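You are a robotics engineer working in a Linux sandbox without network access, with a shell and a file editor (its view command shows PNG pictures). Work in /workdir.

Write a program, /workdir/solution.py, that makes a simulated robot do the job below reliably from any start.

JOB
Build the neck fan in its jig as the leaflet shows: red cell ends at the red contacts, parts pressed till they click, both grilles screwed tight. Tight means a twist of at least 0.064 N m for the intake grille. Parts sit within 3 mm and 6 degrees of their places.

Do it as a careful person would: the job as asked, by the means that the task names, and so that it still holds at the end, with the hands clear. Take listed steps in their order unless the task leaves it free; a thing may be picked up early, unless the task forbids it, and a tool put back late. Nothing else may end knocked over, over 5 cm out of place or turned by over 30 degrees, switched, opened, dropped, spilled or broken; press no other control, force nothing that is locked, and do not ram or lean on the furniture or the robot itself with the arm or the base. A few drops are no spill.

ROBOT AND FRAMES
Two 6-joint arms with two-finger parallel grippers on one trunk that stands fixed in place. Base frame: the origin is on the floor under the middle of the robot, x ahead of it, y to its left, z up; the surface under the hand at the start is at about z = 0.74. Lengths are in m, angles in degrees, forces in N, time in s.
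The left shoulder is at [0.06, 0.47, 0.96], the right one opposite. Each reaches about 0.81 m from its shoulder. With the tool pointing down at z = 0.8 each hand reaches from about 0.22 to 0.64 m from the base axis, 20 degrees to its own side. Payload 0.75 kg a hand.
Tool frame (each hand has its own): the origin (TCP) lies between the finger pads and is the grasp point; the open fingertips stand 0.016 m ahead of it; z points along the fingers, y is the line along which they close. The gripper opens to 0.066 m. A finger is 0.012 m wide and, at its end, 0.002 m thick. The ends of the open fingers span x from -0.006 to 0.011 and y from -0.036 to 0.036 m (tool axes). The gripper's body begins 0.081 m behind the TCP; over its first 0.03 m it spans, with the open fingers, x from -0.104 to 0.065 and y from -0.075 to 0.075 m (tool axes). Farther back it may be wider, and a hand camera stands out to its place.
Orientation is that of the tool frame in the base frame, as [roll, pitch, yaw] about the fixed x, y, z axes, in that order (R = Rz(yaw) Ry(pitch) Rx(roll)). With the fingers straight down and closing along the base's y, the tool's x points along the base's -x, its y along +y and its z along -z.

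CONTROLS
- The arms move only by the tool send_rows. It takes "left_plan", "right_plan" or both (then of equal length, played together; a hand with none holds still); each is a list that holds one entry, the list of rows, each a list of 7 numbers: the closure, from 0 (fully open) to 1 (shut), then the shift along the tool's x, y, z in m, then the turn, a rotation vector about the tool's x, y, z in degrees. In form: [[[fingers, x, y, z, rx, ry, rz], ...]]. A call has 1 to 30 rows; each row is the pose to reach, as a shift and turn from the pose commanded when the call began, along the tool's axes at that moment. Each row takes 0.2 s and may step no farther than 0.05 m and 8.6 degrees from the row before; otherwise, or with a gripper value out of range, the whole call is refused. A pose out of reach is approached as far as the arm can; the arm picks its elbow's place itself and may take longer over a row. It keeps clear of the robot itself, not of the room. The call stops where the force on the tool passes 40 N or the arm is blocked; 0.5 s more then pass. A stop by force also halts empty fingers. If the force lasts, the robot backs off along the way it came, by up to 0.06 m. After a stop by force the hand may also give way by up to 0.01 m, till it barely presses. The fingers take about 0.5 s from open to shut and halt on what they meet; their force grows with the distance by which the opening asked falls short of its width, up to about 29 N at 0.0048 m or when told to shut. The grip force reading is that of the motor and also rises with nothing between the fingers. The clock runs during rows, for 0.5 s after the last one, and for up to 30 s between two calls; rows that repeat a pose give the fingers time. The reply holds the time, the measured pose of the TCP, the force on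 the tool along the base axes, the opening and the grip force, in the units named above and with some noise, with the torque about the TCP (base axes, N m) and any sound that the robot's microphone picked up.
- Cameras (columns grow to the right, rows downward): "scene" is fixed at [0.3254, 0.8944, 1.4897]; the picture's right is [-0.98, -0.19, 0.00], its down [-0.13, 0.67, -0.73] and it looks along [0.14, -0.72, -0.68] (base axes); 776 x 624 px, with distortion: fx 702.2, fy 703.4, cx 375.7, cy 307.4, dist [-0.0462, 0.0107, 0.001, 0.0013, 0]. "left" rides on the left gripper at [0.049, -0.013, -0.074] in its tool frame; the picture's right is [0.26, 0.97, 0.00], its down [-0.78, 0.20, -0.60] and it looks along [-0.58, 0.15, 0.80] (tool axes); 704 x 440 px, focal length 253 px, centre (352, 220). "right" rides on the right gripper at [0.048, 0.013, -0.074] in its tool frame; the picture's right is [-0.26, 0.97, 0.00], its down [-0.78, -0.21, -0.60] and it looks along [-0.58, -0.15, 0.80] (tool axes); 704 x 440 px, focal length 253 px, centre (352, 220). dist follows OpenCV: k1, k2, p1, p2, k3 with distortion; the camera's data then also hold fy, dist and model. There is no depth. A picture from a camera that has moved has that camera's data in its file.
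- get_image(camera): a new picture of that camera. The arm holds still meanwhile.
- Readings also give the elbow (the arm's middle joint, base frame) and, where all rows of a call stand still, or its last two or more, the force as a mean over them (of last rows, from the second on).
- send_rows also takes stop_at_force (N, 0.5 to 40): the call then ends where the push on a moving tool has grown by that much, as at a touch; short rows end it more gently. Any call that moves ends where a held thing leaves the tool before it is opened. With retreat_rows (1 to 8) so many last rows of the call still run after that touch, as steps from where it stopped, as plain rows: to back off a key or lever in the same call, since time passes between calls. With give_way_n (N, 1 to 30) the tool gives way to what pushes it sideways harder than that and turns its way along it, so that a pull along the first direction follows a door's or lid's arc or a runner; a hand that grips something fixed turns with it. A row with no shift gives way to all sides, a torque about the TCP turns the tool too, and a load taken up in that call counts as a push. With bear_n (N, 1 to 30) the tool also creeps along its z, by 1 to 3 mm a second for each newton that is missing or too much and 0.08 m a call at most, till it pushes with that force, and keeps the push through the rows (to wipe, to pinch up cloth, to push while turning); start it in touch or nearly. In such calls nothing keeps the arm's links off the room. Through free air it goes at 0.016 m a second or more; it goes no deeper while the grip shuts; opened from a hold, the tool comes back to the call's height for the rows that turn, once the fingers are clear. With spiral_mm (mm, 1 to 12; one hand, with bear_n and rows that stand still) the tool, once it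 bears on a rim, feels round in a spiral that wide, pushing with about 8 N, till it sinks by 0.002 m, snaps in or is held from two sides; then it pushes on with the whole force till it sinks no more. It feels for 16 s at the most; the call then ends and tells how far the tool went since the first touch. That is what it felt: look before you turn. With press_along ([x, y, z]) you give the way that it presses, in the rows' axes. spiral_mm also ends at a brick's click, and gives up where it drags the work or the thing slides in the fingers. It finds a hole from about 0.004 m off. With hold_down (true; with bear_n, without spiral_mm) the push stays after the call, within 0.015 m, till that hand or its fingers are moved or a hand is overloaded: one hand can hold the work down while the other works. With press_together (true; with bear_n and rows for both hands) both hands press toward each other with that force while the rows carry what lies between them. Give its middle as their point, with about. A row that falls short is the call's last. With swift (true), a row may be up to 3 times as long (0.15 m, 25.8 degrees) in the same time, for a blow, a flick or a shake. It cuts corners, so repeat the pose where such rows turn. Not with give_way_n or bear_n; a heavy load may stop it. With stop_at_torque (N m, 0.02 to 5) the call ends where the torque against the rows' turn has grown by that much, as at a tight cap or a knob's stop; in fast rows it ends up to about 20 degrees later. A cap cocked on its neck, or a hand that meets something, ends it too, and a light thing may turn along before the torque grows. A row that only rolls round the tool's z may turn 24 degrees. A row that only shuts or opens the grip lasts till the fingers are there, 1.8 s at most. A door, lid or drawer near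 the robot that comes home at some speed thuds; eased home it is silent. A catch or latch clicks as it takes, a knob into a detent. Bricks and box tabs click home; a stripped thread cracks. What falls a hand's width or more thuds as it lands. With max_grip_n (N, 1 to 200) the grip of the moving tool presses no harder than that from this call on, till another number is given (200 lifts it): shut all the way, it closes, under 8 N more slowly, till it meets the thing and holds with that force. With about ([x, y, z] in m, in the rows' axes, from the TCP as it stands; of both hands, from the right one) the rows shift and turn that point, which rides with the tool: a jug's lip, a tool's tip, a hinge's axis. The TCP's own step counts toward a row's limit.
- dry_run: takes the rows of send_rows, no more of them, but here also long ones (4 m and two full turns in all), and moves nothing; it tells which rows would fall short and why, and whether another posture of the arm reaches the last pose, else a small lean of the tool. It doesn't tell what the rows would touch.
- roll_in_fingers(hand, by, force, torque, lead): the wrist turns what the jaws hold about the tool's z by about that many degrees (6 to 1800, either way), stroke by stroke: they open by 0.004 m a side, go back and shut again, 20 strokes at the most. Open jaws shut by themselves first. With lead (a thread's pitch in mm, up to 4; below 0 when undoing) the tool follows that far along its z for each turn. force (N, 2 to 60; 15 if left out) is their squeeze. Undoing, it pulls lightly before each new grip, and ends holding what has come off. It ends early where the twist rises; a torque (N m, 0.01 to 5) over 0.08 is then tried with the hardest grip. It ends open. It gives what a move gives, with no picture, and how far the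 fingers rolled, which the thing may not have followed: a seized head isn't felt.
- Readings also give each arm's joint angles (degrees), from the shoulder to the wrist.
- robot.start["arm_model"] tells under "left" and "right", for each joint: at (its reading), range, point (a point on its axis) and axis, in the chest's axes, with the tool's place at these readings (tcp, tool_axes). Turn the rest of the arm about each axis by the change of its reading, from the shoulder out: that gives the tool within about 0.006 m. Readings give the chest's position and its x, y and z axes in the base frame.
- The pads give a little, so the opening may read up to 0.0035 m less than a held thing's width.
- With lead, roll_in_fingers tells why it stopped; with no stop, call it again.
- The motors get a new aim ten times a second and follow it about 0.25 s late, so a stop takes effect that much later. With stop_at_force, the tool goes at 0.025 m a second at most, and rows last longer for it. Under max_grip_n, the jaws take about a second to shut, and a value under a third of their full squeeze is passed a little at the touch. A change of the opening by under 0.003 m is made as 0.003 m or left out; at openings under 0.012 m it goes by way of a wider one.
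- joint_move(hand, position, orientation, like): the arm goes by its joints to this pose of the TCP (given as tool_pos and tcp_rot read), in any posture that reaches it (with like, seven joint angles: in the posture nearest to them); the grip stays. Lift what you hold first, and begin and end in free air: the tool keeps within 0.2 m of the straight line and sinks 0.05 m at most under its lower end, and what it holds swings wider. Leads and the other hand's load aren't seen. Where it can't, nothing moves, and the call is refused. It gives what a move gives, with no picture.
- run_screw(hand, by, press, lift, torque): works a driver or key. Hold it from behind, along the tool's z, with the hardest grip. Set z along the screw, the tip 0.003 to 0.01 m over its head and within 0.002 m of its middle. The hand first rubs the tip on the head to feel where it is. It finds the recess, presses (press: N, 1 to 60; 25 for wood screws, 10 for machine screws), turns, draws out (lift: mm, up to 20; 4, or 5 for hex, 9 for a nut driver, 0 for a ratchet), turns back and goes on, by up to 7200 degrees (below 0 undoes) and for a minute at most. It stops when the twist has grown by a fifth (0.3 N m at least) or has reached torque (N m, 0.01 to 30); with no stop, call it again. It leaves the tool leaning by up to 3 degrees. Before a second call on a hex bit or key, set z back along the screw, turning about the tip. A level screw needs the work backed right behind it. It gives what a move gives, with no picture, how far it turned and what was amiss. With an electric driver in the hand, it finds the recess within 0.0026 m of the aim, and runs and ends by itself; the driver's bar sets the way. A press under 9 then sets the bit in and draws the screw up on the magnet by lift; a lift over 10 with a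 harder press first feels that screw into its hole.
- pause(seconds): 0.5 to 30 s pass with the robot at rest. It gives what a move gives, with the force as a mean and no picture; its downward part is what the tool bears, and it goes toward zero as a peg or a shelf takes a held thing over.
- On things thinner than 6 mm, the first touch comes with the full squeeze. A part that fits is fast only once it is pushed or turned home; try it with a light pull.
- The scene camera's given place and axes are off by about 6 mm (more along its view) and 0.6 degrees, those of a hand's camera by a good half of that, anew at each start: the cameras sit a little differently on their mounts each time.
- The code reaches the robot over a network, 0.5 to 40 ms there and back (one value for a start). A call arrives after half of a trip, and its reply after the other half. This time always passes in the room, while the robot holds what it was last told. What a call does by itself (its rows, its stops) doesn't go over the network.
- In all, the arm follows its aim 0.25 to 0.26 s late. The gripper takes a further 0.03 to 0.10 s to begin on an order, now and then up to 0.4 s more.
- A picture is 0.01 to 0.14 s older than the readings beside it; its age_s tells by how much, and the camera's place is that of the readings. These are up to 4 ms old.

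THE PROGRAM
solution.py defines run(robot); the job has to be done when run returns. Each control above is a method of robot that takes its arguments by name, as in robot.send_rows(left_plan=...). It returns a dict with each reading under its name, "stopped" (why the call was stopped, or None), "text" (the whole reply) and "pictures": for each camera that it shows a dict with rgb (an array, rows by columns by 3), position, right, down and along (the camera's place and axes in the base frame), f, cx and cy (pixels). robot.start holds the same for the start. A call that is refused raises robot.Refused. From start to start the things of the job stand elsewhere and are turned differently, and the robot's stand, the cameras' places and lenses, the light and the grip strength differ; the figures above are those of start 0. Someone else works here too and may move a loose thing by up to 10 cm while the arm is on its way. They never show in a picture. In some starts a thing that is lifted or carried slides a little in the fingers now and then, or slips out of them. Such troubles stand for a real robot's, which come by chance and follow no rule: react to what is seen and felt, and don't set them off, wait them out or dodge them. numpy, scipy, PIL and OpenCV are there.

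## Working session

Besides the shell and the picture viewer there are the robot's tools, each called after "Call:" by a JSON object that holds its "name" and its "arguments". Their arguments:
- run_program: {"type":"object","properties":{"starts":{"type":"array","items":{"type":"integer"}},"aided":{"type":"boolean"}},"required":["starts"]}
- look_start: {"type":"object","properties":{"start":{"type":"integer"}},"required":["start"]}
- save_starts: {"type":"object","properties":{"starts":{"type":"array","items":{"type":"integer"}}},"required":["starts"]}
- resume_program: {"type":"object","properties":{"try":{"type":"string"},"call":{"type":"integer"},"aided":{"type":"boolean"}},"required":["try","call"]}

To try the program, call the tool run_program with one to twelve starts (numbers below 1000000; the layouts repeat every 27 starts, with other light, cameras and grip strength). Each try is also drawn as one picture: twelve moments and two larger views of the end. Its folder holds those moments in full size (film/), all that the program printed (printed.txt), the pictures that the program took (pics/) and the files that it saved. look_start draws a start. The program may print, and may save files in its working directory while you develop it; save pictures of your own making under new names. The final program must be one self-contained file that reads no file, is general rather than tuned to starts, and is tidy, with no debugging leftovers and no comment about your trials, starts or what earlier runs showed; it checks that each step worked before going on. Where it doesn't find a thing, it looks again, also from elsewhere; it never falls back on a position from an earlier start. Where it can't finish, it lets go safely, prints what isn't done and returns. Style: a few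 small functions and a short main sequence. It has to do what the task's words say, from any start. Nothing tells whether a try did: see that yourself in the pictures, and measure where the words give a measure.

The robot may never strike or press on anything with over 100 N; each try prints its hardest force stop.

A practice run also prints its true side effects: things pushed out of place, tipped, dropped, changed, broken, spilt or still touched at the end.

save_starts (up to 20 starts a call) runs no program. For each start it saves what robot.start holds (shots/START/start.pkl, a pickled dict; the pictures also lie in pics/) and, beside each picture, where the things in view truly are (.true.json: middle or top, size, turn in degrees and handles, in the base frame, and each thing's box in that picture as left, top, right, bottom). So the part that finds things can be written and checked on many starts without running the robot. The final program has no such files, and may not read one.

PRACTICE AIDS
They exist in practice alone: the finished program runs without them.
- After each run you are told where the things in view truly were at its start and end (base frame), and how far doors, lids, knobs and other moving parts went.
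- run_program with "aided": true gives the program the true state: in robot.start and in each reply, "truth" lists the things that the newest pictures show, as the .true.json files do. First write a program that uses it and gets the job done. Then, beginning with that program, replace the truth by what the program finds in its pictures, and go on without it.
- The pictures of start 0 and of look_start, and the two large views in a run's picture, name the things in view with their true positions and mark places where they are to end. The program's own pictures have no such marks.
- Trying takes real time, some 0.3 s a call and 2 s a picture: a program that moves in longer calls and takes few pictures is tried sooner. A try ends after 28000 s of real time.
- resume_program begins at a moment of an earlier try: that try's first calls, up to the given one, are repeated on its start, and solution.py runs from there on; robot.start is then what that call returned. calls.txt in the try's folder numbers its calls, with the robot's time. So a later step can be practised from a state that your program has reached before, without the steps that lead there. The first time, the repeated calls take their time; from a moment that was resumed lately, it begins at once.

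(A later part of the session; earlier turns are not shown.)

View /workdir/v/a.png

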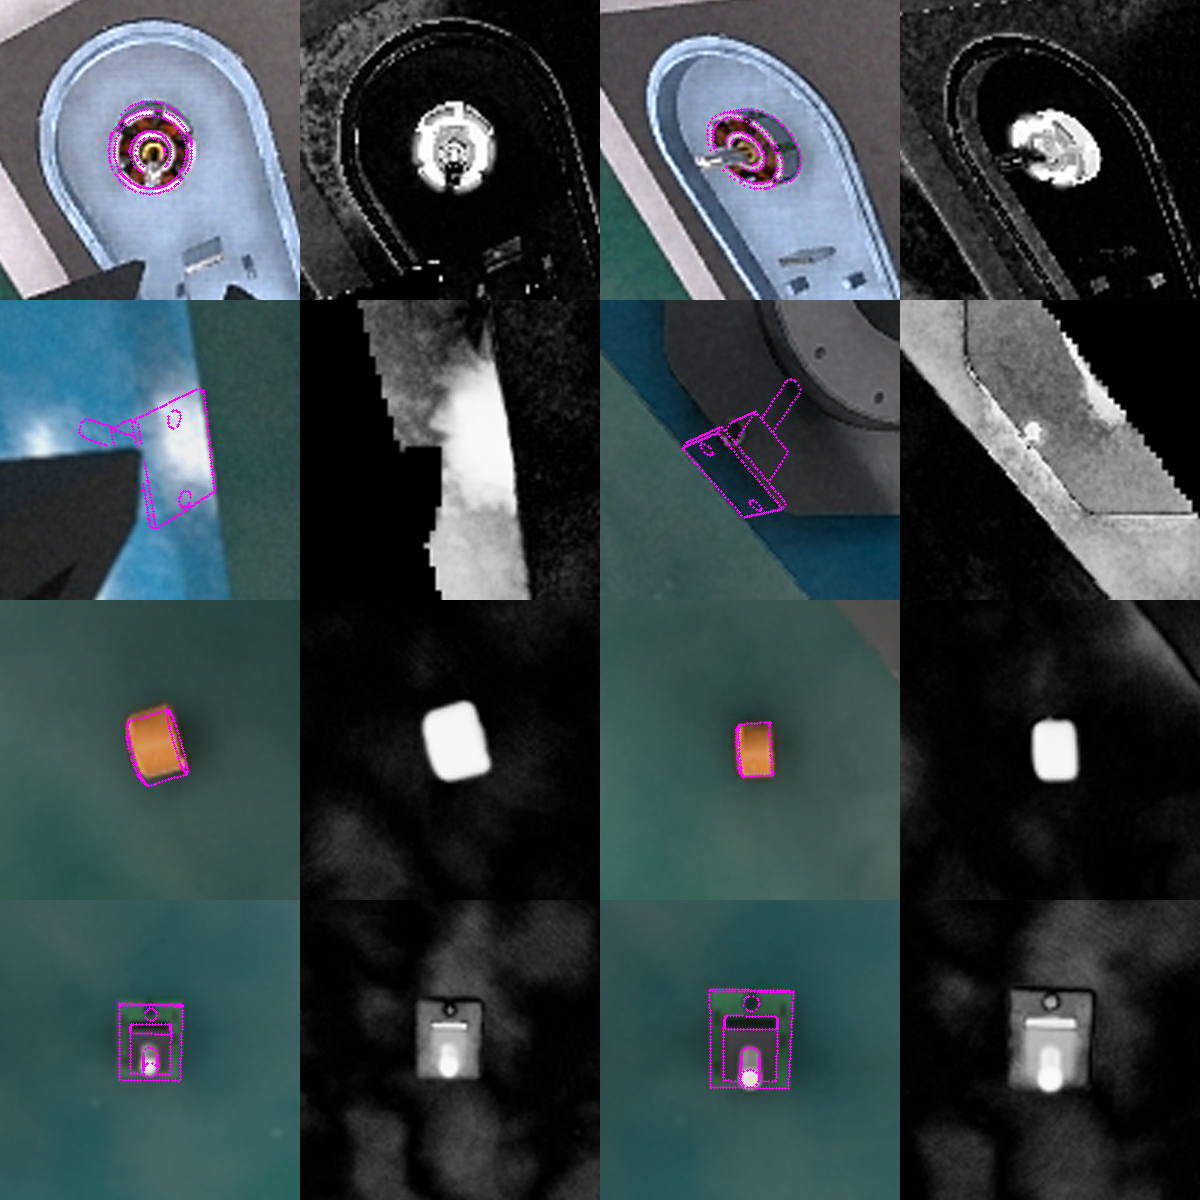

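```bash
cd /workdir; ls; wc -l src/*.py; ls dev; cat src/a_geo.py src/b_models.py
```

```text
dev
pics
runs
shots
solution.py
src
start0
tab.py
v
  141 src/a_geo.py
  169 src/b_models.py
  283 src/c_vision.py
  185 src/d_arm.py
  152 src/e_bench.py
  162 src/f_survey.py
  347 src/g_work.py
 1439 total
base.py
build.py
cams.pkl
crop.py
ed.py
empty.py
exp_servo.py
exp_survey.py
f1.py
f2.py
f3.py
f4.py
f5.py
finger1.pkl
finger2.pkl
geo.py
harness.py
kin.py
l1.py
l2.py
last.sh
ld.py
leaflets.pkl
lib.py
m1.py
m2.py
m3.py
m4.py
m5.py
m6.py
m7.py
mont.py
p1.py
parts1.py
plot.py
q1.py
q2.py
q3.py
rp.py
s1.py
shell1.pkl
shell2.pkl
shell3.pkl
shell4.pkl
sm.py
snaps.py
sv.py
t1.py
t10.py
t11.py
t2.py
t3.py
t4.py
t5.py
t6.py
t6b.py
t7.py
t8.py
t9.py
tools.py
tr.py
v1.py
x1.py
x2.py
x3.py
x4.py
x5.py
x6.py
x7.py
x8.py
"""Builds the neck fan in its jig. Lengths are in mm and angles in degrees; z = 0 is the table top.

Parts are found by fitting small 3D models to the edges in the hand cameras' pictures. The jig
serves as the calibration target for both arms, and the fingertips for the cameras' mounts.
"""
import collections
import functools
import itertools

import cv2
import numpy as np
from numpy.linalg import inv, norm
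from scipy.optimize import least_squares
from scipy.spatial.transform import Rotation


# ---------------------------------------------------------------- poses

def shift(x=0, y=0, z=0):
    T = np.eye(4)
    T[:3, 3] = x, y, z
    return T


def turn(axis, angle):
    """The turn about axis 0, 1 or 2; for an array of angles, an array of poses."""
    angle, i, j = np.radians(angle), (axis + 1) % 3, (axis + 2) % 3
    T = np.tile(np.eye(4), np.shape(angle) + (1, 1))
    T[..., i, i] = T[..., j, j] = np.cos(angle)
    T[..., j, i], T[..., i, j] = np.sin(angle), -np.sin(angle)
    return T


def to_twist(T):
    return np.concatenate([T[..., :3, 3], Rotation.from_matrix(T[..., :3, :3]).as_rotvec(degrees=True)], -1)


def from_twist(v):
    T = shift(*v[:3])
    T[:3, :3] = Rotation.from_rotvec(v[3:], degrees=True).as_matrix()
    return T


def apply(T, points):
    return np.asarray(points) @ np.swapaxes(T[..., :3, :3], -1, -2) + (T[:3, 3] if T.ndim == 2 else T[..., None, :3, 3])


def unit(v):
    return v / (norm(v, axis=-1, keepdims=True) + 1e-12)


def level(T):
    """The pose on the table below T, with T's heading."""
    return shift(*T[:2, 3]) @ turn(2, np.degrees(np.arctan2(T[1, 0], T[0, 0])))


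def lean(T):
    """The angle between a pose's z axis and the vertical."""
    return np.degrees(np.arccos(np.minimum(np.abs(T[..., 2, 2]), 1)))


def apart(A, B):
    return norm(A[:2, 3] - B[:2, 3])


# ---------------------------------------------------------------- shapes

class Shape:
    """Coloured triangles and their edges, each edge with the normals on its two sides."""

    def __init__(self, faces, colours, edges, sides, sharp):
        self.faces, self.colours, self.edges, self.sides, self.sharp = faces, colours, edges, sides, sharp

    def __add__(self, other):
        return Shape(*(np.concatenate(pair) for pair in zip(vars(self).values(), vars(other).values())))

    def __radd__(self, zero):
        return self

    def at(self, T):
        return Shape(apply(T, self.faces), self.colours, apply(T, self.edges), self.sides @ T[:3, :3].T, self.sharp)

    def only_edges(self, keep):
        return Shape(self.faces, self.colours, self.edges[keep], self.sides[keep], self.sharp[keep])


def loft(rings, colour):
    """The skin over a row of closed rings, with one colour in all or one for each band."""
    A = np.asarray(rings, float)
    B, (m, n) = np.roll(A, -1, 1), A.shape[:2]
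    colour = np.broadcast_to(np.reshape(colour, (-1, 1, 3)).astype(float), (m - 1, n, 3))
    normal = unit(np.cross(B[1:] - A[:-1], A[1:] - B[:-1]))
    padded = np.concatenate([-normal[:1], normal, -normal[-1:]])
    faces = np.concatenate([np.stack([A[:-1], B[:-1], B[1:]], 2), np.stack([A[:-1], B[1:], A[1:]], 2)]).reshape(-1, 3, 3)
    edges = np.concatenate([np.stack([A, B], 2), np.stack([A[:-1], A[1:]], 2)]).reshape(-1, 2, 3)
    sides = np.concatenate([np.stack([padded[:-1], padded[1:]], 2),
                            np.stack([np.roll(normal, 1, 1), normal], 2)]).reshape(-1, 2, 3)
    sharp = (sides[:, 0] * sides[:, 1]).sum(1) < 0.75
    sharp[n:(m - 1) * n] |= (colour[1:] != colour[:-1]).any(2).ravel()
    solid = norm(np.cross(faces[:, 1] - faces[:, 0], faces[:, 2] - faces[:, 0]), axis=1) > 1e-6
    shape = Shape(faces[solid], np.concatenate([colour, colour]).reshape(-1, 3)[solid], edges, sides, sharp)
    return shape.only_edges(norm(edges[:, 1] - edges[:, 0], axis=1) > 1e-6)


def stack(levels, colour):
    """The skin over a row of (outline, height)."""
    return loft([np.c_[outline, np.full(len(outline), z)] for outline, z in levels], colour)


def arc(r, start=0, end=345, n=24, x=0, y=0):
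    a = np.radians(np.linspace(start, end, n))
    return np.c_[x + r * np.cos(a), y + r * np.sin(a)]


def oblong(dx, dy, x=0, y=0):
    return np.array([[1, -1], [1, 1], [-1, 1], [-1, -1]]) * [dx / 2, dy / 2] + [x, y]


def lathe(profile, colour, x=0, y=0, n=24):
    return stack([(arc(r, 0, 360 - 360 / n, n, x, y), z) for r, z in profile], colour)


def prism(outline, low, high, colour):
    middle = 0 * outline + outline.mean(0)
    return stack([(middle, low), (outline, low), (outline, high), (middle, high)], colour)


def patch(outline, z, colour):
    """A flat mark that faces up."""
    return stack([(outline, z + 0.05), (0 * outline + outline.mean(0), z + 0.05)], colour)


def from_above(shape, low, high, cell):
    """Heights and colours of a shape seen from above, between two corners; rows run along y."""
    image = np.zeros((*np.ceil((high - low) / cell).astype(int)[::-1], 4), np.float32) + np.float32([0, *TABLE])
    A, B, C = shape.faces.transpose(1, 0, 2)
    tops, upward = shape.faces[:, :, 2].max(1), unit(np.cross(B - A, C - A))[:, 2]
    corners = np.int32(((shape.faces[:, :, :2] - low) / cell - 0.5) * 16)
    for k in sorted(np.flatnonzero(upward > 0.05), key=tops.__getitem__):
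        cv2.fillConvexPoly(image, corners[k], (tops[k], *shape.colours[k] * (0.55 + 0.45 * upward[k])), shift=4)
    return image[..., 0], image[..., 1:]


# ---------------------------------------------------------------- the things, each in its own frame

TABLE, FOAM, PLATE, DARK = (45, 100, 82), (80, 77, 75), (205, 198, 196), (30, 32, 32)
BLUE, RED, BRASS, STEEL = (175, 200, 225), (222, 68, 62), (170, 140, 40), (150, 165, 180)
SHINE, WHITE, COPPER, GREY = (215, 210, 205), (240, 235, 228), (130, 75, 48), (150, 148, 152)
ORANGE, PURPLE, NAVY, GREEN = (240, 170, 95), (158, 110, 202), (68, 96, 155), (25, 100, 48)


def pod(inset):
    return np.r_[arc(31 - inset, 85.2, 274.8, 19), arc(21 - inset, -85.2, 85.2, 13, x=120)]


def curved_bar(ends, low, high, colour, x):
    """A bar round the point x; ends are the angles at which its inner, middle and outer lines end."""
    lines = np.stack([arc(r, -end, end, 21, x) for r, end in zip((54.1, 66, 78.3), ends)], 1)
    lines = np.r_[lines[:1, [1, 1, 1]], lines, lines[-1:, [1, 1, 1]]]
    return loft([np.r_[np.c_[line, [high] * 3], np.c_[line, [low] * 3][::-1]] for line in lines], colour)


def shell_shape():
    """The shell as it lies in the jig. Its frame, on the table midway between the shafts, is the world's."""
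    one = stack([(pod(0), 15.6), (pod(0), 16.9), (pod(2.4), 16.9), (pod(1.2), 19.9), (pod(4.2), 19.9),
                 (pod(4.2), 11.3), (0 * pod(0) + [50, 0], 11.3)], BLUE)
    one += prism(oblong(2.2, 12, 102), 11.3, 24, RED) + prism(oblong(2.2, 12, 33.75), 11.3, 24, STEEL)
    one += lathe([(3.45, 11.3), (3.45, 21), (1.9, 21), (1.9, 36), (1.25, 41.4), (0, 41.4)],
                 [BRASS, BRASS, STEEL, SHINE, SHINE], n=12)
    for side in (1, -1):
        one += sum(prism(oblong(4, 2.6, x, side * 10.9), 11.3, 20.3, BLUE) for x in (43.9, 91.9))
        one += lathe([(3, 11.3), (3, 16.1), (1.3, 16.1), (1.3, 20.5), (0, 20.5)], BLUE, 118.8, side * 8.8, 12)
    band = curved_bar((65.3, 65, 68.6), 15.6, 22.5, BLUE, 119.6)
    band += sum(lathe([(3, 22.5), (3, 28), (0, 28)], BLUE, 170.2, y, 12) for y in (42.5, -42.5))
    return one.at(shift(y=66)) + one.at(shift(y=-66)) + band


def jig_shape():
    plate, foam = oblong(263.8, 249.1, 83), oblong(245.8, 211.4, 83)
    return stack([(plate, 0), (plate, 8), (foam, 8), (foam, 16), (oblong(223, 189, 83), 11), (oblong(0, 0, 83), 11)],
                 [PLATE, PLATE, FOAM, FOAM, FOAM])


def leaflet_shape():
    """A sheet that leans back from the middle of its foot."""
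    rings = [[(z / 2, 210, z), (z / 2 + 1, 210, z), (z / 2 + 1, -210, z), (z / 2, -210, z)][::-1] for z in range(0, 266, 24)]
    return loft(rings, WHITE)


def board_shape(colour):
    holes = sum(patch(arc(1.8, 0, 330, 12, y=y), 0, DARK) for y in (8.85, -8.85))
    return prism(oblong(19.1, 23), 0, 1.5, colour) + holes.at(shift(z=1.5)) + holes.at(turn(1, 180))


def cover_shape(opening):
    middle = 0 * pod(0) + [50, 0]
    body = stack([(middle, 0), (pod(0), 0), (pod(0), 15.5), (pod(0.65), 18.3), (middle, 18.3)], BLUE)
    return body + patch(arc(18.4, 0, 348.75, 32), 18.3, (50, 75, 75)) + patch(opening, 18.3, DARK)


def finger_shape(opening):
    """Both fingers in the tool's frame; only the edges near their tips are exact."""
    tip = [(8.45, 0, 16.4), (8.45, 0.6, 16.4), (-2, 0.6, 16.4), (-2, 0, 16.4)]
    rings = np.array([[(0, 25, -62)] * 4, [(36, 7, -62), (38, 42, -62), (-15, 42, -62), (-29, 7, -62)],
                      [(23, 4.9, -36), (18.5, 24.7, -36), (-12, 24.7, -36), (-20.2, 4.9, -36)],
                      tip, [np.mean(tip, 0)] * 4]) + [0, opening / 2 + 0.15, 0]
    pair = loft(rings, DARK) + loft(rings[:, ::-1] * [1, -1, 1], DARK)
    return pair.only_edges(pair.edges[:, :, 2].max(1) > 0)


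def hand_points(opening):
    """Points in the tool's frame: close together on the fingertips, farther apart on the rest of the hand."""
    tips = [(x, side * (opening / 2 + y), 16.4 - back) for side in (1, -1) for back in range(0, 41, 4)
            for x in np.linspace(-2 - 0.35 * back, 8.5 + 0.28 * back, 3 + back // 8) for y in (0.1 * back, 0.6 + 0.47 * back)]
    blocks = [((-20, 23), (-25 - opening / 2, 25 + opening / 2), -36), ((-29, 38), (-42 - opening / 2, 42 + opening / 2), -62),
              ((-25, 25), (-78, 78), -81), ((40, 68), (-27, 27), -66), ((-106, 72), (-27, 27), -88), ((-60, 60), (-50, 50), -170)]
    body = [(x, y, z) for xs, ys, z in blocks for x in np.linspace(*xs, 4) for y in np.linspace(*ys, 5)]
    return np.array(tips), np.array(body)


def hold(x, y, z, yaw, tilt):
    """The tool's pose in a part's frame, with the fingertips at x, y, z: their middle, or their lower end if tilted."""
    return shift(x, y, z + abs(tilt) / 60) @ turn(2, yaw) @ turn(1, -tilt) @ DOWN @ inv(TIP @ shift(np.clip(tilt / 8, -4, 4)))


class Kind:
    """A sort of part: its shape, the angle after which it is alike again (0 if round) and where it can be pinched.

    Each pinch is (x, y, z, yaw, width). Each side is (axis, angle, z, width): the turn by which it can topple, and where
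    it is then pinched along that axis. Rests are its usual poses on the table, spins the turns that make no difference,
    skews the angles by which the closing fingers may turn it, and sway how far it can pitch and roll when it falls.
    """

    def __init__(self, shape, period, pinches, sides=(), rests=(np.eye(4),), spins=None, skews=(), sway=(180, 110)):
        self.shape, self.period, self.sides, self.rests, self.skews, self.sway = shape, period, sides, rests, np.array(skews), sway
        self.spins = turn(2, np.arange(0, 360, period or 15)) if spins is None else spins
        points = shape.faces.reshape(-1, 3)
        self.middle = shift(*(points.min(0) + points.max(0)) / 2)
        self.radius = norm(apply(inv(self.middle), points), axis=1).max()
        self.holds = [(hold(*place, tilt), width) for *place, width in pinches for tilt in TILTS]
        self.turners = [(shift(z=z) @ turn(axis, -angle) @ hold(0, 0, -3.3, yaw - 90 * axis, tilt), width)
                        for axis, angle, z, width in sides for yaw in (90, 270) for tilt in TILTS]
        if not period:
            self.turners += [(self.middle @ turn(0, 180) @ inv(self.middle) @ grip, width) for grip, width in self.holds]

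    def on_table(self, T):
        """The pose in which the part touches the table while it leans as at T."""
        T = inv(level(T)) @ T
        return shift(*(self.middle - T @ self.middle)[:2, 3], -apply(T, self.shape.faces)[..., 2].min()) @ T

    def stages(self, pose):
        """The legs that a part may need from this pose on, the last first: its holds, and how it is let go and picked up."""
        stages = [(self.holds, self.rests[-1], self.rests[-1])] * 3
        if self.sides and pose[2, 2] < 0.95:
            axis, angle, *_ = max(self.sides, key=lambda side: abs(pose[2, 1 - side[0]]))
            leaning, lying, over = (self.on_table(turn(axis, a)) for a in (30, angle, 180))
            stages += [(self.turners, *pair) for pair in ((shift(z=1) @ leaning, lying), (lying, lying), (lying, over), (over, over))]
        return stages


def disc(shape, x, z):
    """A round kind of part that is pinched at x, z."""
    width, _, height = np.ptp(shape.faces.reshape(-1, 3), axis=0)
    return Kind(shape, 0, [(x, 0, z, 0, width)], [(1, 90, height / 2, width)])


DOWN, TIP, TILTS = turn(1, 180), shift(3.2, 0, 16.4), (*range(-40, 41, 8), 44, 48, 52)
SHELL, JIG, LEAFLET, TOP = shell_shape(), jig_shape(), leaflet_shape(), patch(oblong(600, 1300, 100), -0.2, TABLE)
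MOTOR = lathe([(0, 0), (11.15, 0), (11.15, 9.5), (9.7, 9.5), (9.7, 9), (5.5, 9), (5.5, 9.5), (4, 9.5), (4, 0.1), (0, 0.1)],
              [DARK, (60, 70, 65), SHINE, COPPER, COPPER, COPPER, SHINE, DARK, DARK])
IMPELLER = lathe([(0, 0), (22, 0), (22.1, 18.6), (19.6, 18.6), (19.6, 11.5), (2, 11.5), (0, 11.5)], [WHITE] * 5 + [DARK], n=32)
CELL = lathe([(0, -32.3), (9.1, -32.3), (9.1, 21.5), (9.1, 32.3), (4, 32.3), (0, 32.3)], [STEEL, PURPLE, RED, RED, STEEL])
SWITCH = board_shape([GREEN, (75, 128, 90), (78, 128, 92)]) + prism(oblong(12, 12), 1.5, 11.5, (55, 56, 55)) + lathe([(2.05, 11.5), (2.05, 25.6), (0, 25.6)], WHITE, n=12)
SOCKET = board_shape(NAVY) + prism(oblong(9.2, 11.3), 1.5, 15.9, [SHINE, (60, 80, 115), SHINE]) + patch(oblong(2.6, 8), 15.9, (80, 80, 80))
GRILLE = lathe([(0, 0), (23.6, 0), (23.6, 9.6), (19.1, 9.6), (5.5, 9.6), (0, 9.6)], [GREY] * 3 + [(92, 94, 96), GREY], n=32)
BUTTON = lathe([(0, 0), (7.15, 0), (7.15, 8.8), (5.9, 9.6), (0, 9.6)], ORANGE)
COVER_PINCHES = [(x, 0, 6, yaw, 62.2 - x / 6) for x in (35, 55, 80) for yaw in (0, 180)]
BOARD_SIDES = [(1, 108, 0.75, 23), (0, 112, 0.75, 19.1)]
KINDS = {
    'motor': disc(MOTOR, 0, 4.5),
    'impeller': disc(IMPELLER, 0, 11),
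    'cell': Kind(CELL.at(turn(1, 90)), 360, [(0, 0, -4, yaw, 18.2) for yaw in (0, 180)], rests=[shift(z=14.5), shift(z=9.1)],
                 spins=turn(0, np.arange(-24, 25, 12)), sway=(40, 0)),
    'switch board': Kind(SWITCH, 180, [(0, 0, 4.5, yaw, 12) for yaw in (0, 90)] + [(0, 0, 15, yaw, 4.1) for yaw in (30, 45, 60, 120, 135, 150)],
                         BOARD_SIDES, [shift(z=6) @ turn(1, -108) @ shift(z=-13), np.eye(4)]),
    'charge board': Kind(SOCKET, 180, [(0, 0, 7, 0, 11.3), (0, 0, 7, 90, 9.2)], BOARD_SIDES),
    'socket cover': Kind(cover_shape(oblong(5, 10.6, 119.4)), 360, COVER_PINCHES, sway=(20, 35)),
    'button cover': Kind(cover_shape(arc(3.9, x=119.4)), 360, COVER_PINCHES, sway=(20, 35)),
    'grille': disc(GRILLE, -1.5, 4),
    'pad': Kind(curved_bar((69.3, 69, 72.5), 0, 13.5, GREY, -66), 360,
                [(*arc(66, a, a, 1, -66)[0], 4 if abs(a) < 50 else 7, a + yaw, 24.2) for a in range(-60, 61, 12) for yaw in (90, -90)],
                skews=(-24, -12, 12, 24), sway=(35, 20)),
    'button': disc(BUTTON, 0, 2),
}

# How each part goes in: the heights above its place at which it meets something, the height at which it
# can come to rest before it is pressed or turned, and where fingertips can press it (x, z, opening).
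Fitting = collections.namedtuple('Fitting', 'gates give top')
FITTINGS = {'motor': Fitting((30, 10), 4, (0, 9.5, 13)), 'impeller': Fitting((20,), 4, (0, 11.5, 12)),
            'cell': Fitting((12,), 3.5, (0, 9.1, 0)), 'switch board': Fitting((5,), 3.5, (0, 11.5, 7.5)),
            'charge board': Fitting((5,), 3.5, (0, 15.9, 4)), 'socket cover': Fitting((14,), 4, (55, 18.3, 0)),
            'button cover': Fitting((12,), 4, (55, 18.3, 0)), 'grille': Fitting((7,), 4.5, None),
            'pad': Fitting((6,), 3, None), 'button': Fitting((6,), 3.5, (0, 9.6, 0))}

# The leaflet's steps: each part with its place in the shell.
STEPS = [('motor', 0, 66, 11.3), ('motor', 0, -66, 11.3), ('impeller', 0, 66, 12.8), ('impeller', 0, -66, 12.8),
         ('cell', 67.9, 66, 20.7), ('cell', 67.9, -66, 20.7),
         ('switch board', 118.8, -66, 16.1), ('charge board', 118.8, 66, 16.1),
         ('socket cover', 0, 66, 17.3), ('button cover', 0, -66, 17.3), ('grille', 0, 66, 35.7), ('grille', 0, -66, 35.7),
         ('pad', 185.6, 0, 22.5), ('button', 118.8, -66, 37)]
```

```bash
cd /workdir; cat src/c_vision.py
```

```text
# ---------------------------------------------------------------- fitting shapes to pictures

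class View:
    """A picture, evened out in brightness, with the camera's pose as the arm's model gives it."""

    def __init__(self, picture, pose, hand):
        rgb = picture['rgb'].astype(np.float32)
        green = rgb[..., 1][rgb[..., 1] > 1.25 * rgb[..., 0] + 5]
        self.rgb = rgb * (np.clip(TABLE[1] / np.median(green), 0.7, 1.5) if green.size > 5000 else 1)
        self.f, self.centre = picture['f'], np.array([picture['cx'], picture['cy']]) - 0.5
        self.size, self.pose, self.hand = np.array(rgb.shape[1::-1]), pose, hand

    def project(self, points):
        return points[..., :2] / points[..., 2:] * self.f + self.centre

    def rays(self, uv):
        return np.concatenate([(uv - self.centre) / self.f, np.ones_like(uv[..., :1])], -1)

    def colours(self, uv):
        return cv2.remap(self.rgb, uv.astype(np.float32), None, cv2.INTER_LINEAR, borderMode=cv2.BORDER_REPLICATE)


def cast(view, scene, uv):
    """Depth and shaded colour that the scene (in the camera's frame) gives at these pixels."""
    A, B, C = scene.faces.transpose(1, 0, 2)
    volume, corners = (A * np.cross(B, C)).sum(1), view.project(scene.faces)
    aside = (corners.max(1) < uv.min(0)).any(1) | (corners.min(1) > uv.max(0)).any(1)
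    ahead = scene.faces[:, :, 2] > 0
    front = np.flatnonzero((volume < 0) & ahead.any(1) & ~(aside & ahead.all(1)))
    A, B, C, volume = A[front], B[front], C[front], volume[front]
    walls = [np.cross(P, Q).T.astype(np.float32) for P, Q in ((A, B), (B, C), (C, A))]
    shade = 0.55 + 0.45 * np.clip(unit(np.cross(B - A, C - A)) @ view.pose[2, :3], -0.3, 1)
    paint = np.r_[scene.colours[front] * shade[:, None], [TABLE]]
    rays, depth, face = view.rays(uv).astype(np.float32), np.full(len(uv), 2000.), np.full(len(uv), -1)
    for k in range(0, len(uv), 512):
        a, b, c = (rays[k:k + 512] @ wall for wall in walls)
        i, j = np.nonzero(np.maximum(np.maximum(a, b), c) <= 0)
        t = volume[j] / (a[i, j] + b[i, j] + c[i, j] - 1e-12)
        order = np.argsort(-t)
        depth[k + i[order]], face[k + i[order]] = t[order], j[order]
    return depth, paint[face]


def visible_edges(view, shape, T, others, count):
    """Points on the edges that the shape shows at T: own coordinates, pixels, normals, contrasts."""
    seen = shape.at(T)
    facing = (seen.sides * seen.edges[:, :1]).sum(2) < 0
    live = np.flatnonzero(np.where(seen.sharp, facing.any(1), facing[:, 0] != facing[:, 1]))
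    a, b = shape.edges[live, 0], shape.edges[live, 1]
    length = norm(b - a, axis=1) * view.f / np.maximum(norm(seen.edges[live].mean(1), axis=1), 30)
    total = np.cumsum(length)
    marks = np.arange(0, total[-1], max(1.0, total[-1] / count))
    k = np.searchsorted(total, marks)
    own = a[k] + (b - a)[k] * ((total[k] - marks) / length[k])[:, None]
    points = apply(T, own)
    uv = view.project(points)
    normal = unit((view.project(apply(T, own + 0.01 * unit(b - a)[k])) - uv)[:, ::-1] * [1, -1])
    ok = (points[:, 2] > 15) & (uv > 3).all(1) & (uv < view.size - 4).all(1)
    own, z, uv, normal = own[ok], points[ok, 2], uv[ok], normal[ok]
    if not ok.any():
        return own, uv, normal, own
    depth, paint = cast(view, seen + others if others else seen, np.r_[uv, uv + normal, uv - normal])
    depth, (_, outer, inner) = depth.reshape(3, -1), paint.reshape(3, -1, 3)
    ok = (depth[0] > z - 0.4) & (depth[1:].min(0) > z - 6) & (norm(outer - inner, axis=1) > 25)
    return own[ok], uv[ok], normal[ok], (outer - inner)[ok]


def colour_steps(view, uv, normal, contrast, reach):
    """Places and strengths of the steps along the normals whose colours change the expected way."""
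    s = np.arange(-reach - 1, reach + 1.1, 0.5)
    grid, side = uv[:, None] + s[:, None] * normal[:, None], normal[:, None, ::-1] * [1, -1]
    line = sum(view.colours(grid + k * side) for k in (-1, 0, 1)) / 3
    slope = line[:, 3:] - line[:, :-3]
    along = (slope * unit(contrast)[:, None]).sum(2)
    power = along - 0.5 * np.sqrt(np.maximum((slope ** 2).sum(2) - along ** 2, 0))
    a, b, c = power[:, :-2], power[:, 1:-1], power[:, 2:]
    peak = (b >= a) & (b > c) & (b > 5)
    strength = np.where(peak, b, 0)
    where = s[2:-3] + 0.25 + np.where(peak, 0.25 * (c - a) / (2 * b - a - c + 1e-6), 0)
    return where, strength / (strength.max(1, keepdims=True) + 20)


def nearest_step(where, strength, at, sigma):
    weight = strength ** 2 * np.exp(-0.5 * ((where - at[:, None]) / sigma) ** 2)
    total = weight.sum(1) + 1e-9
    return (weight * where).sum(1) / total - at, total / (total + 0.06)


def fit(view, shape, frame, spread, others=None, reaches=(8, 3), count=400, start=np.eye(4)):
    """Moves the shape from the given frame (world) until its edges meet those of the picture.

    spread holds the doubt in each of the frame's six freedoms; a seventh unknown is how far bright
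    areas bleed into dark ones. Returns the new frame, the share of edges met and the covariance.
    """
    origin, move, bleed = inv(view.pose) @ frame, start, 0
    others = sum(S for S in (view.hand, others and others.at(inv(view.pose))) if S)
    info = prior = np.diag(1 / np.square([*spread, 0.3]))
    for reach in reaches:
        own, uv, normal, contrast = visible_edges(view, shape, origin @ move, others, count)
        if len(own) < 12:
            return frame @ move, 0, inv(prior)[:6, :6]
        where, strength = colour_steps(view, uv, normal, contrast, reach)
        trust, darkward = np.minimum(norm(contrast, axis=1) / 120, 1), np.clip(contrast.sum(1) / -250, -1, 1)
        for sigma in np.geomspace(reach / 2, max(reach / 8, 0.6), 8):
            T = origin @ move
            points = apply(T, own)
            at = ((view.project(points) - uv) * normal).sum(1) + bleed * darkward
            miss, met = nearest_step(where, strength, at, sigma)
            pull = np.c_[normal, -(normal * points[:, :2]).sum(1) / points[:, 2]] * view.f / points[:, 2:] @ T[:3, :3]
            J = np.c_[pull, np.radians(np.cross(own, pull)), darkward]
            W = J.T * met * trust / sigma ** 2 * min(0.5, 100 / len(own))
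            info = W @ J + prior
            step = np.linalg.solve(info, W @ miss - prior @ [*to_twist(move), bleed])
            move, bleed = move @ from_twist(step[:6]), bleed + step[6]
    return frame @ move, (met * trust).sum() / trust.sum(), inv(info)[:6, :6]


def covered(view, shape):
    """The pixels that the fingers and the given shape (world) cover, with a margin."""
    u, v = np.meshgrid(*(np.arange(1.5, n, 4) for n in view.size))
    scene = view.hand + shape.at(inv(view.pose)) if shape else view.hand
    mask = cast(view, scene, np.c_[u.ravel(), v.ravel()])[0].reshape(u.shape) < 2000
    return cv2.resize(cv2.dilate(np.uint8(mask), np.ones((3, 3))), view.size, interpolation=cv2.INTER_NEAREST) > 0


def search(view, shape, span, hidden, centre, radius):
    """(score, pose) wherever the flattened picture is like the shape from above, turned within the span of angles."""
    points = shape.faces.reshape(-1, 3)
    low, high, height = points.min(0)[:2] - 5, points.max(0)[:2] + 5, min(0.8 * points[:, 2].max(), 16)
    cell = np.clip(max(high - low) / 60, 1.25, 4)
    count = np.ceil((high - low) / cell).astype(int)
    template = cv2.resize(from_above(shape, low, low + count * cell, cell / 3)[1].copy(), count, interpolation=cv2.INTER_AREA)
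    image = np.where(hidden[..., None], np.float32(TABLE), view.rgb)
    half = int((radius + max(high - low) / 2) / cell)
    grain = np.float32(np.indices((2 * half, 2 * half, 3)).sum(0) % 2 * 16 - 8)
    K = np.array([[view.f, 0, view.centre[0]], [0, view.f, view.centre[1]], [0, 0, 1]])
    found = []
    for yaw in np.arange(0, max(span, 1), np.clip(1100 / max(high - low), 6, 20)):
        plane = shift(*centre) @ turn(2, yaw - span / 2) @ shift(-half * cell, -half * cell)
        H = K @ (inv(view.pose) @ plane @ shift(z=height))[:3, [0, 1, 3]] * [cell, cell, 1]
        flat = cv2.warpPerspective(image, H, (2 * half, 2 * half), flags=cv2.INTER_LINEAR | cv2.WARP_INVERSE_MAP, borderValue=TABLE)
        score = cv2.matchTemplate(flat + grain, template, cv2.TM_CCOEFF_NORMED)
        for j, i in np.argwhere((score > 0.4) & (score >= cv2.dilate(score, np.ones((15, 15))))):
            found.append((score[j, i], plane @ shift(*((np.array([i, j]) - 0.5) * cell - low))))
    best = []
    for score, pose in sorted(found, key=lambda item: -item[0]):
        if len(best) < 4 and all(apart(pose, other) > 20 for _, other in best):
            best.append((score, pose))
    return best


def likeness(view, shape, others=None):
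    """How well the picture's colours agree with a shape (world): 1 if alike, 0 if it shows only the ground."""
    seen = shape.at(inv(view.pose))
    corners = view.project(seen.faces.reshape(-1, 3))
    low, high = np.clip(corners.min(0) - 4, 0, view.size - 1), np.clip(corners.max(0) + 4, 0, view.size - 1)
    uv = np.dstack(np.meshgrid(*np.linspace(low, high, 40).T)).reshape(-1, 2)
    (depth, paint), colours = cast(view, seen, uv), view.colours(uv[None])[0]
    behind, ground = cast(view, view.hand + others.at(inv(view.pose)) if others else view.hand, uv)
    on, off = depth < behind, (depth >= 2000) & (behind >= 2000)
    bias = np.median(colours[off], 0) - TABLE if off.sum() > 50 else 0
    found, wanted = (colours - ground - bias * (behind >= 2000)[:, None])[on], (paint - ground)[on]
    return 2 * (found * wanted).sum() / ((found ** 2).sum() + (wanted ** 2).sum() + 1)


def slot_share(view, pose):
    """About 0.85 if the opening at a cover's narrow end is a slot across it, about 0.5 if it is round."""
    grid = np.dstack(np.meshgrid(*[np.arange(-9, 9.1, 0.5)] * 2, [18.3])).reshape(37, 37, 3)
    light = view.colours(view.project(apply(inv(view.pose) @ pose @ shift(119.4), grid))).sum(2)
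    moments = cv2.moments(np.maximum(light.min() + 0.55 * (np.median(light) - light.min()) - light, 0))
    return moments['mu02'] / (moments['mu02'] + moments['mu20'] + 1e-9)


def detect(view, name, hidden, centre, radius):
    """(score, name, pose) for whatever looks like such a part on the table."""
    kind, found = KINDS[name], []
    for rest in kind.rests:
        shape = kind.shape.at(rest)
        for score, place in search(view, shape, 360 if lean(rest) > 45 else kind.period, hidden, centre, radius):
            place, quality, _ = fit(view, shape, place, [5, 5, 1, 0.5, 0.5, 8 if kind.period else 0.1], JIG, (5, 3), 150)
            if 'cover' in name and (slot_share(view, place) > 0.66) != (name == 'socket cover'):
                quality /= 2
            found.append((score * quality * likeness(view, shape.at(place), JIG), name, place @ rest))
    return found


def mosaic(views):
    """The table as one picture from far above, put together from the views; black where none shows it."""
    top = View({'rgb': np.zeros((375, 300, 3)), 'f': 2500, 'cx': 137.5, 'cy': 187.5}, shift(z=1e4) @ turn(0, 180), None)
    ground, layers = apply(top.pose, 1e4 * top.rays(np.dstack(np.meshgrid(*map(np.arange, top.size))))), []
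    for view in views:
        points = apply(inv(view.pose), ground)
        uv = view.project(points).astype(np.float32)
        hidden = cv2.remap(np.uint8(covered(view, None)), uv, None, cv2.INTER_NEAREST, borderValue=1)
        hidden |= (points[..., 2] < 50) | (norm(points, axis=2) > 700)
        layers.append(np.ma.masked_array(view.colours(uv), np.dstack([hidden] * 3)))
    top.rgb = np.ma.median(np.ma.stack(layers), 0).filled(0).astype(np.float32)
    return top


# ---------------------------------------------------------------- finding a part that may lie anyhow

def mismatch(seen, paint):
    """From 0 to 1: how unlike the seen colours are to the painted ones, in any likely light."""
    light = np.clip((seen * paint).sum(-1) / ((paint ** 2).sum(-1) + 1), 0.65, 1.25)
    off = ((seen - light[..., None] * paint) ** 2).sum(-1)
    return off / (off + (10 + 0.06 * norm(seen, axis=-1)) ** 2)


@functools.cache
def aspects(kind):
    """How a part looks from all round: for each direction 120 points on it and 40 around it, their colours and its area."""
    lens = View({'rgb': np.zeros((64, 64, 3)), 'f': 24000 / kind.radius, 'cx': 32, 'cy': 32}, DOWN, None)
    uv, shape, table = np.indices((64, 64)).reshape(2, -1).T, kind.shape.at(inv(kind.middle)), []
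    for a in range(0, 181, 12):
        for b in np.linspace(0, 360, int(30 * np.sin(np.radians(a))) + 1, endpoint=False):
            T = shift(z=1000) @ turn(0, a) @ turn(2, b)
            depth, paint = cast(lens, shape.at(T), uv)
            away = cv2.distanceTransform(np.uint8(depth >= 2000).reshape(64, 64), cv2.DIST_L2, 3).ravel()
            on, around = np.flatnonzero(away == 0), np.flatnonzero(np.abs(away - 2 - 40 / kind.radius) < 1)
            k = np.r_[on[np.arange(120) * len(on) // 120], around[np.arange(40) * len(around) // 40]]
            table.append((T[2, :3], apply(inv(T), lens.rays(uv[k]) * np.where(away[k] == 0, depth[k], 1000)[:, None]), paint[k], len(on)))
    return [np.float32(column) for column in zip(*table)]


class Clues:
    """Where a view differs from what the known scene (world) would show."""

    def __init__(self, view, scene):
        uv = np.indices(view.size[::-1] // 2)[::-1].reshape(2, -1).T * 2 + 0.5
        depth, paint = cast(view, view.hand + scene.at(inv(view.pose)), uv)
        low = (apply(view.pose, view.rays(uv) * depth[:, None])[:, 2] < 50) & (depth < 800)
        image = np.float32(np.c_[depth, low, paint]).reshape(*view.size[::-1] // 2, 5).repeat(2, 0).repeat(2, 1)
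        sheen = cv2.medianBlur(np.uint8(np.clip(view.rgb - image[..., 2:], -30, 50) + 30), 101) - np.float32(30)
        odds = [mismatch(view.rgb, np.roll(image[..., 2:], step, (0, 1)) + more)
                for step in itertools.product((-2, 0, 2), repeat=2) for more in (0, sheen)]
        self.view, self.depth, self.odd = view, image[..., 0], np.min(odds, 0) * image[..., 1]

    def places(self, kind, count, dice):
        """Points of the scene at which something of the part's colours shows."""
        tints = np.unique(kind.shape.colours, axis=0)
        alike = self.odd - 0.6 * np.min([mismatch(self.view.rgb, 0.9 * tint) for tint in tints], 0)
        chance = cv2.blur(np.maximum(alike, 0), (5, 5)).ravel().astype(float) ** 2 + 1e-12
        v, u = np.unravel_index(dice.choice(len(chance), count, p=chance / chance.sum()), self.depth.shape)
        return apply(self.view.pose, self.view.rays(np.c_[u, v]) * (self.depth[v, u] - dice.uniform(0, 20, count))[:, None])

    def support(self, kind, poses):
        """How much of the difference the part would explain with its middle at each of these poses."""
        directions, points, colours, areas = aspects(kind)
        T = np.float32(inv(self.view.pose) @ poses)
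        k = ((T[:, None, :3, 3] @ T[:, :3, :3])[:, 0] @ directions.T).argmax(1)
        seen = apply(T, points[k])
        uv = np.rint(self.view.project(seen)).astype(int)
        u, v = np.moveaxis(uv.clip(0, self.view.size - 1), -1, 0)
        shown, odd = (seen[..., 2] < self.depth[v, u] + 3) & (u == uv[..., 0]) & (v == uv[..., 1]), self.odd[v, u]
        gain = (odd - 0.6 * mismatch(self.view.rgb[v, u], colours[k])) * shown
        return (gain[:, :120].mean(1) - 0.4 * odd[:, 120:].mean(1)) * areas[k] / areas.max()


def guess_poses(clues, kind):
    """The likeliest poses of a part's middle: random ones at first, which climb toward better support."""
    def posed(numbers):
        T = turn(2, numbers[:, 3]) @ turn(1, numbers[:, 4]) @ turn(0, numbers[:, 5])
        T[:, :3, 3] = numbers[:, :3]
        return T

    def support(numbers):
        each = np.array([clue.support(kind, posed(numbers)) for clue in clues])
        return 0.7 * each.min(0) + 0.3 * each.mean(0)
    dice, sway = np.random.default_rng(0), np.array([400, *kind.sway])
    places = np.concatenate([clue.places(kind, 4000, dice) for clue in clues])
    angles = dice.uniform(-sway, sway, places.shape) * np.where(dice.random((len(places), 1)) < 0.5, [1, 0.03, 0.03], 1)
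    numbers = np.c_[places + dice.normal(0, [kind.radius / 4] * 2 + [0], places.shape), angles]
    scores, reach = support(numbers), np.array([kind.radius / 6 + 3] * 2 + [6, 25, *np.minimum(sway[1:] / 3, 25)])
    for count, size in zip(np.geomspace(150, 12, 16).astype(int), np.geomspace(1, 0.1, 16)):
        best = numbers[np.argsort(-scores)[:count]]
        tries = best[:, None] + size * reach * dice.normal(size=(count, 2500 // count, 6)) * (np.arange(2500 // count) > 0)[:, None]
        tries[..., 4:] = tries[..., 4:].clip(-1.2 * sway[1:], 1.2 * sway[1:])
        scores = support(tries.reshape(-1, 6)).reshape(count, -1)
        numbers, scores = tries[np.arange(count), scores.argmax(1)], scores.max(1)
    return np.sort(scores)[::-1], posed(numbers[np.argsort(-scores)])
```

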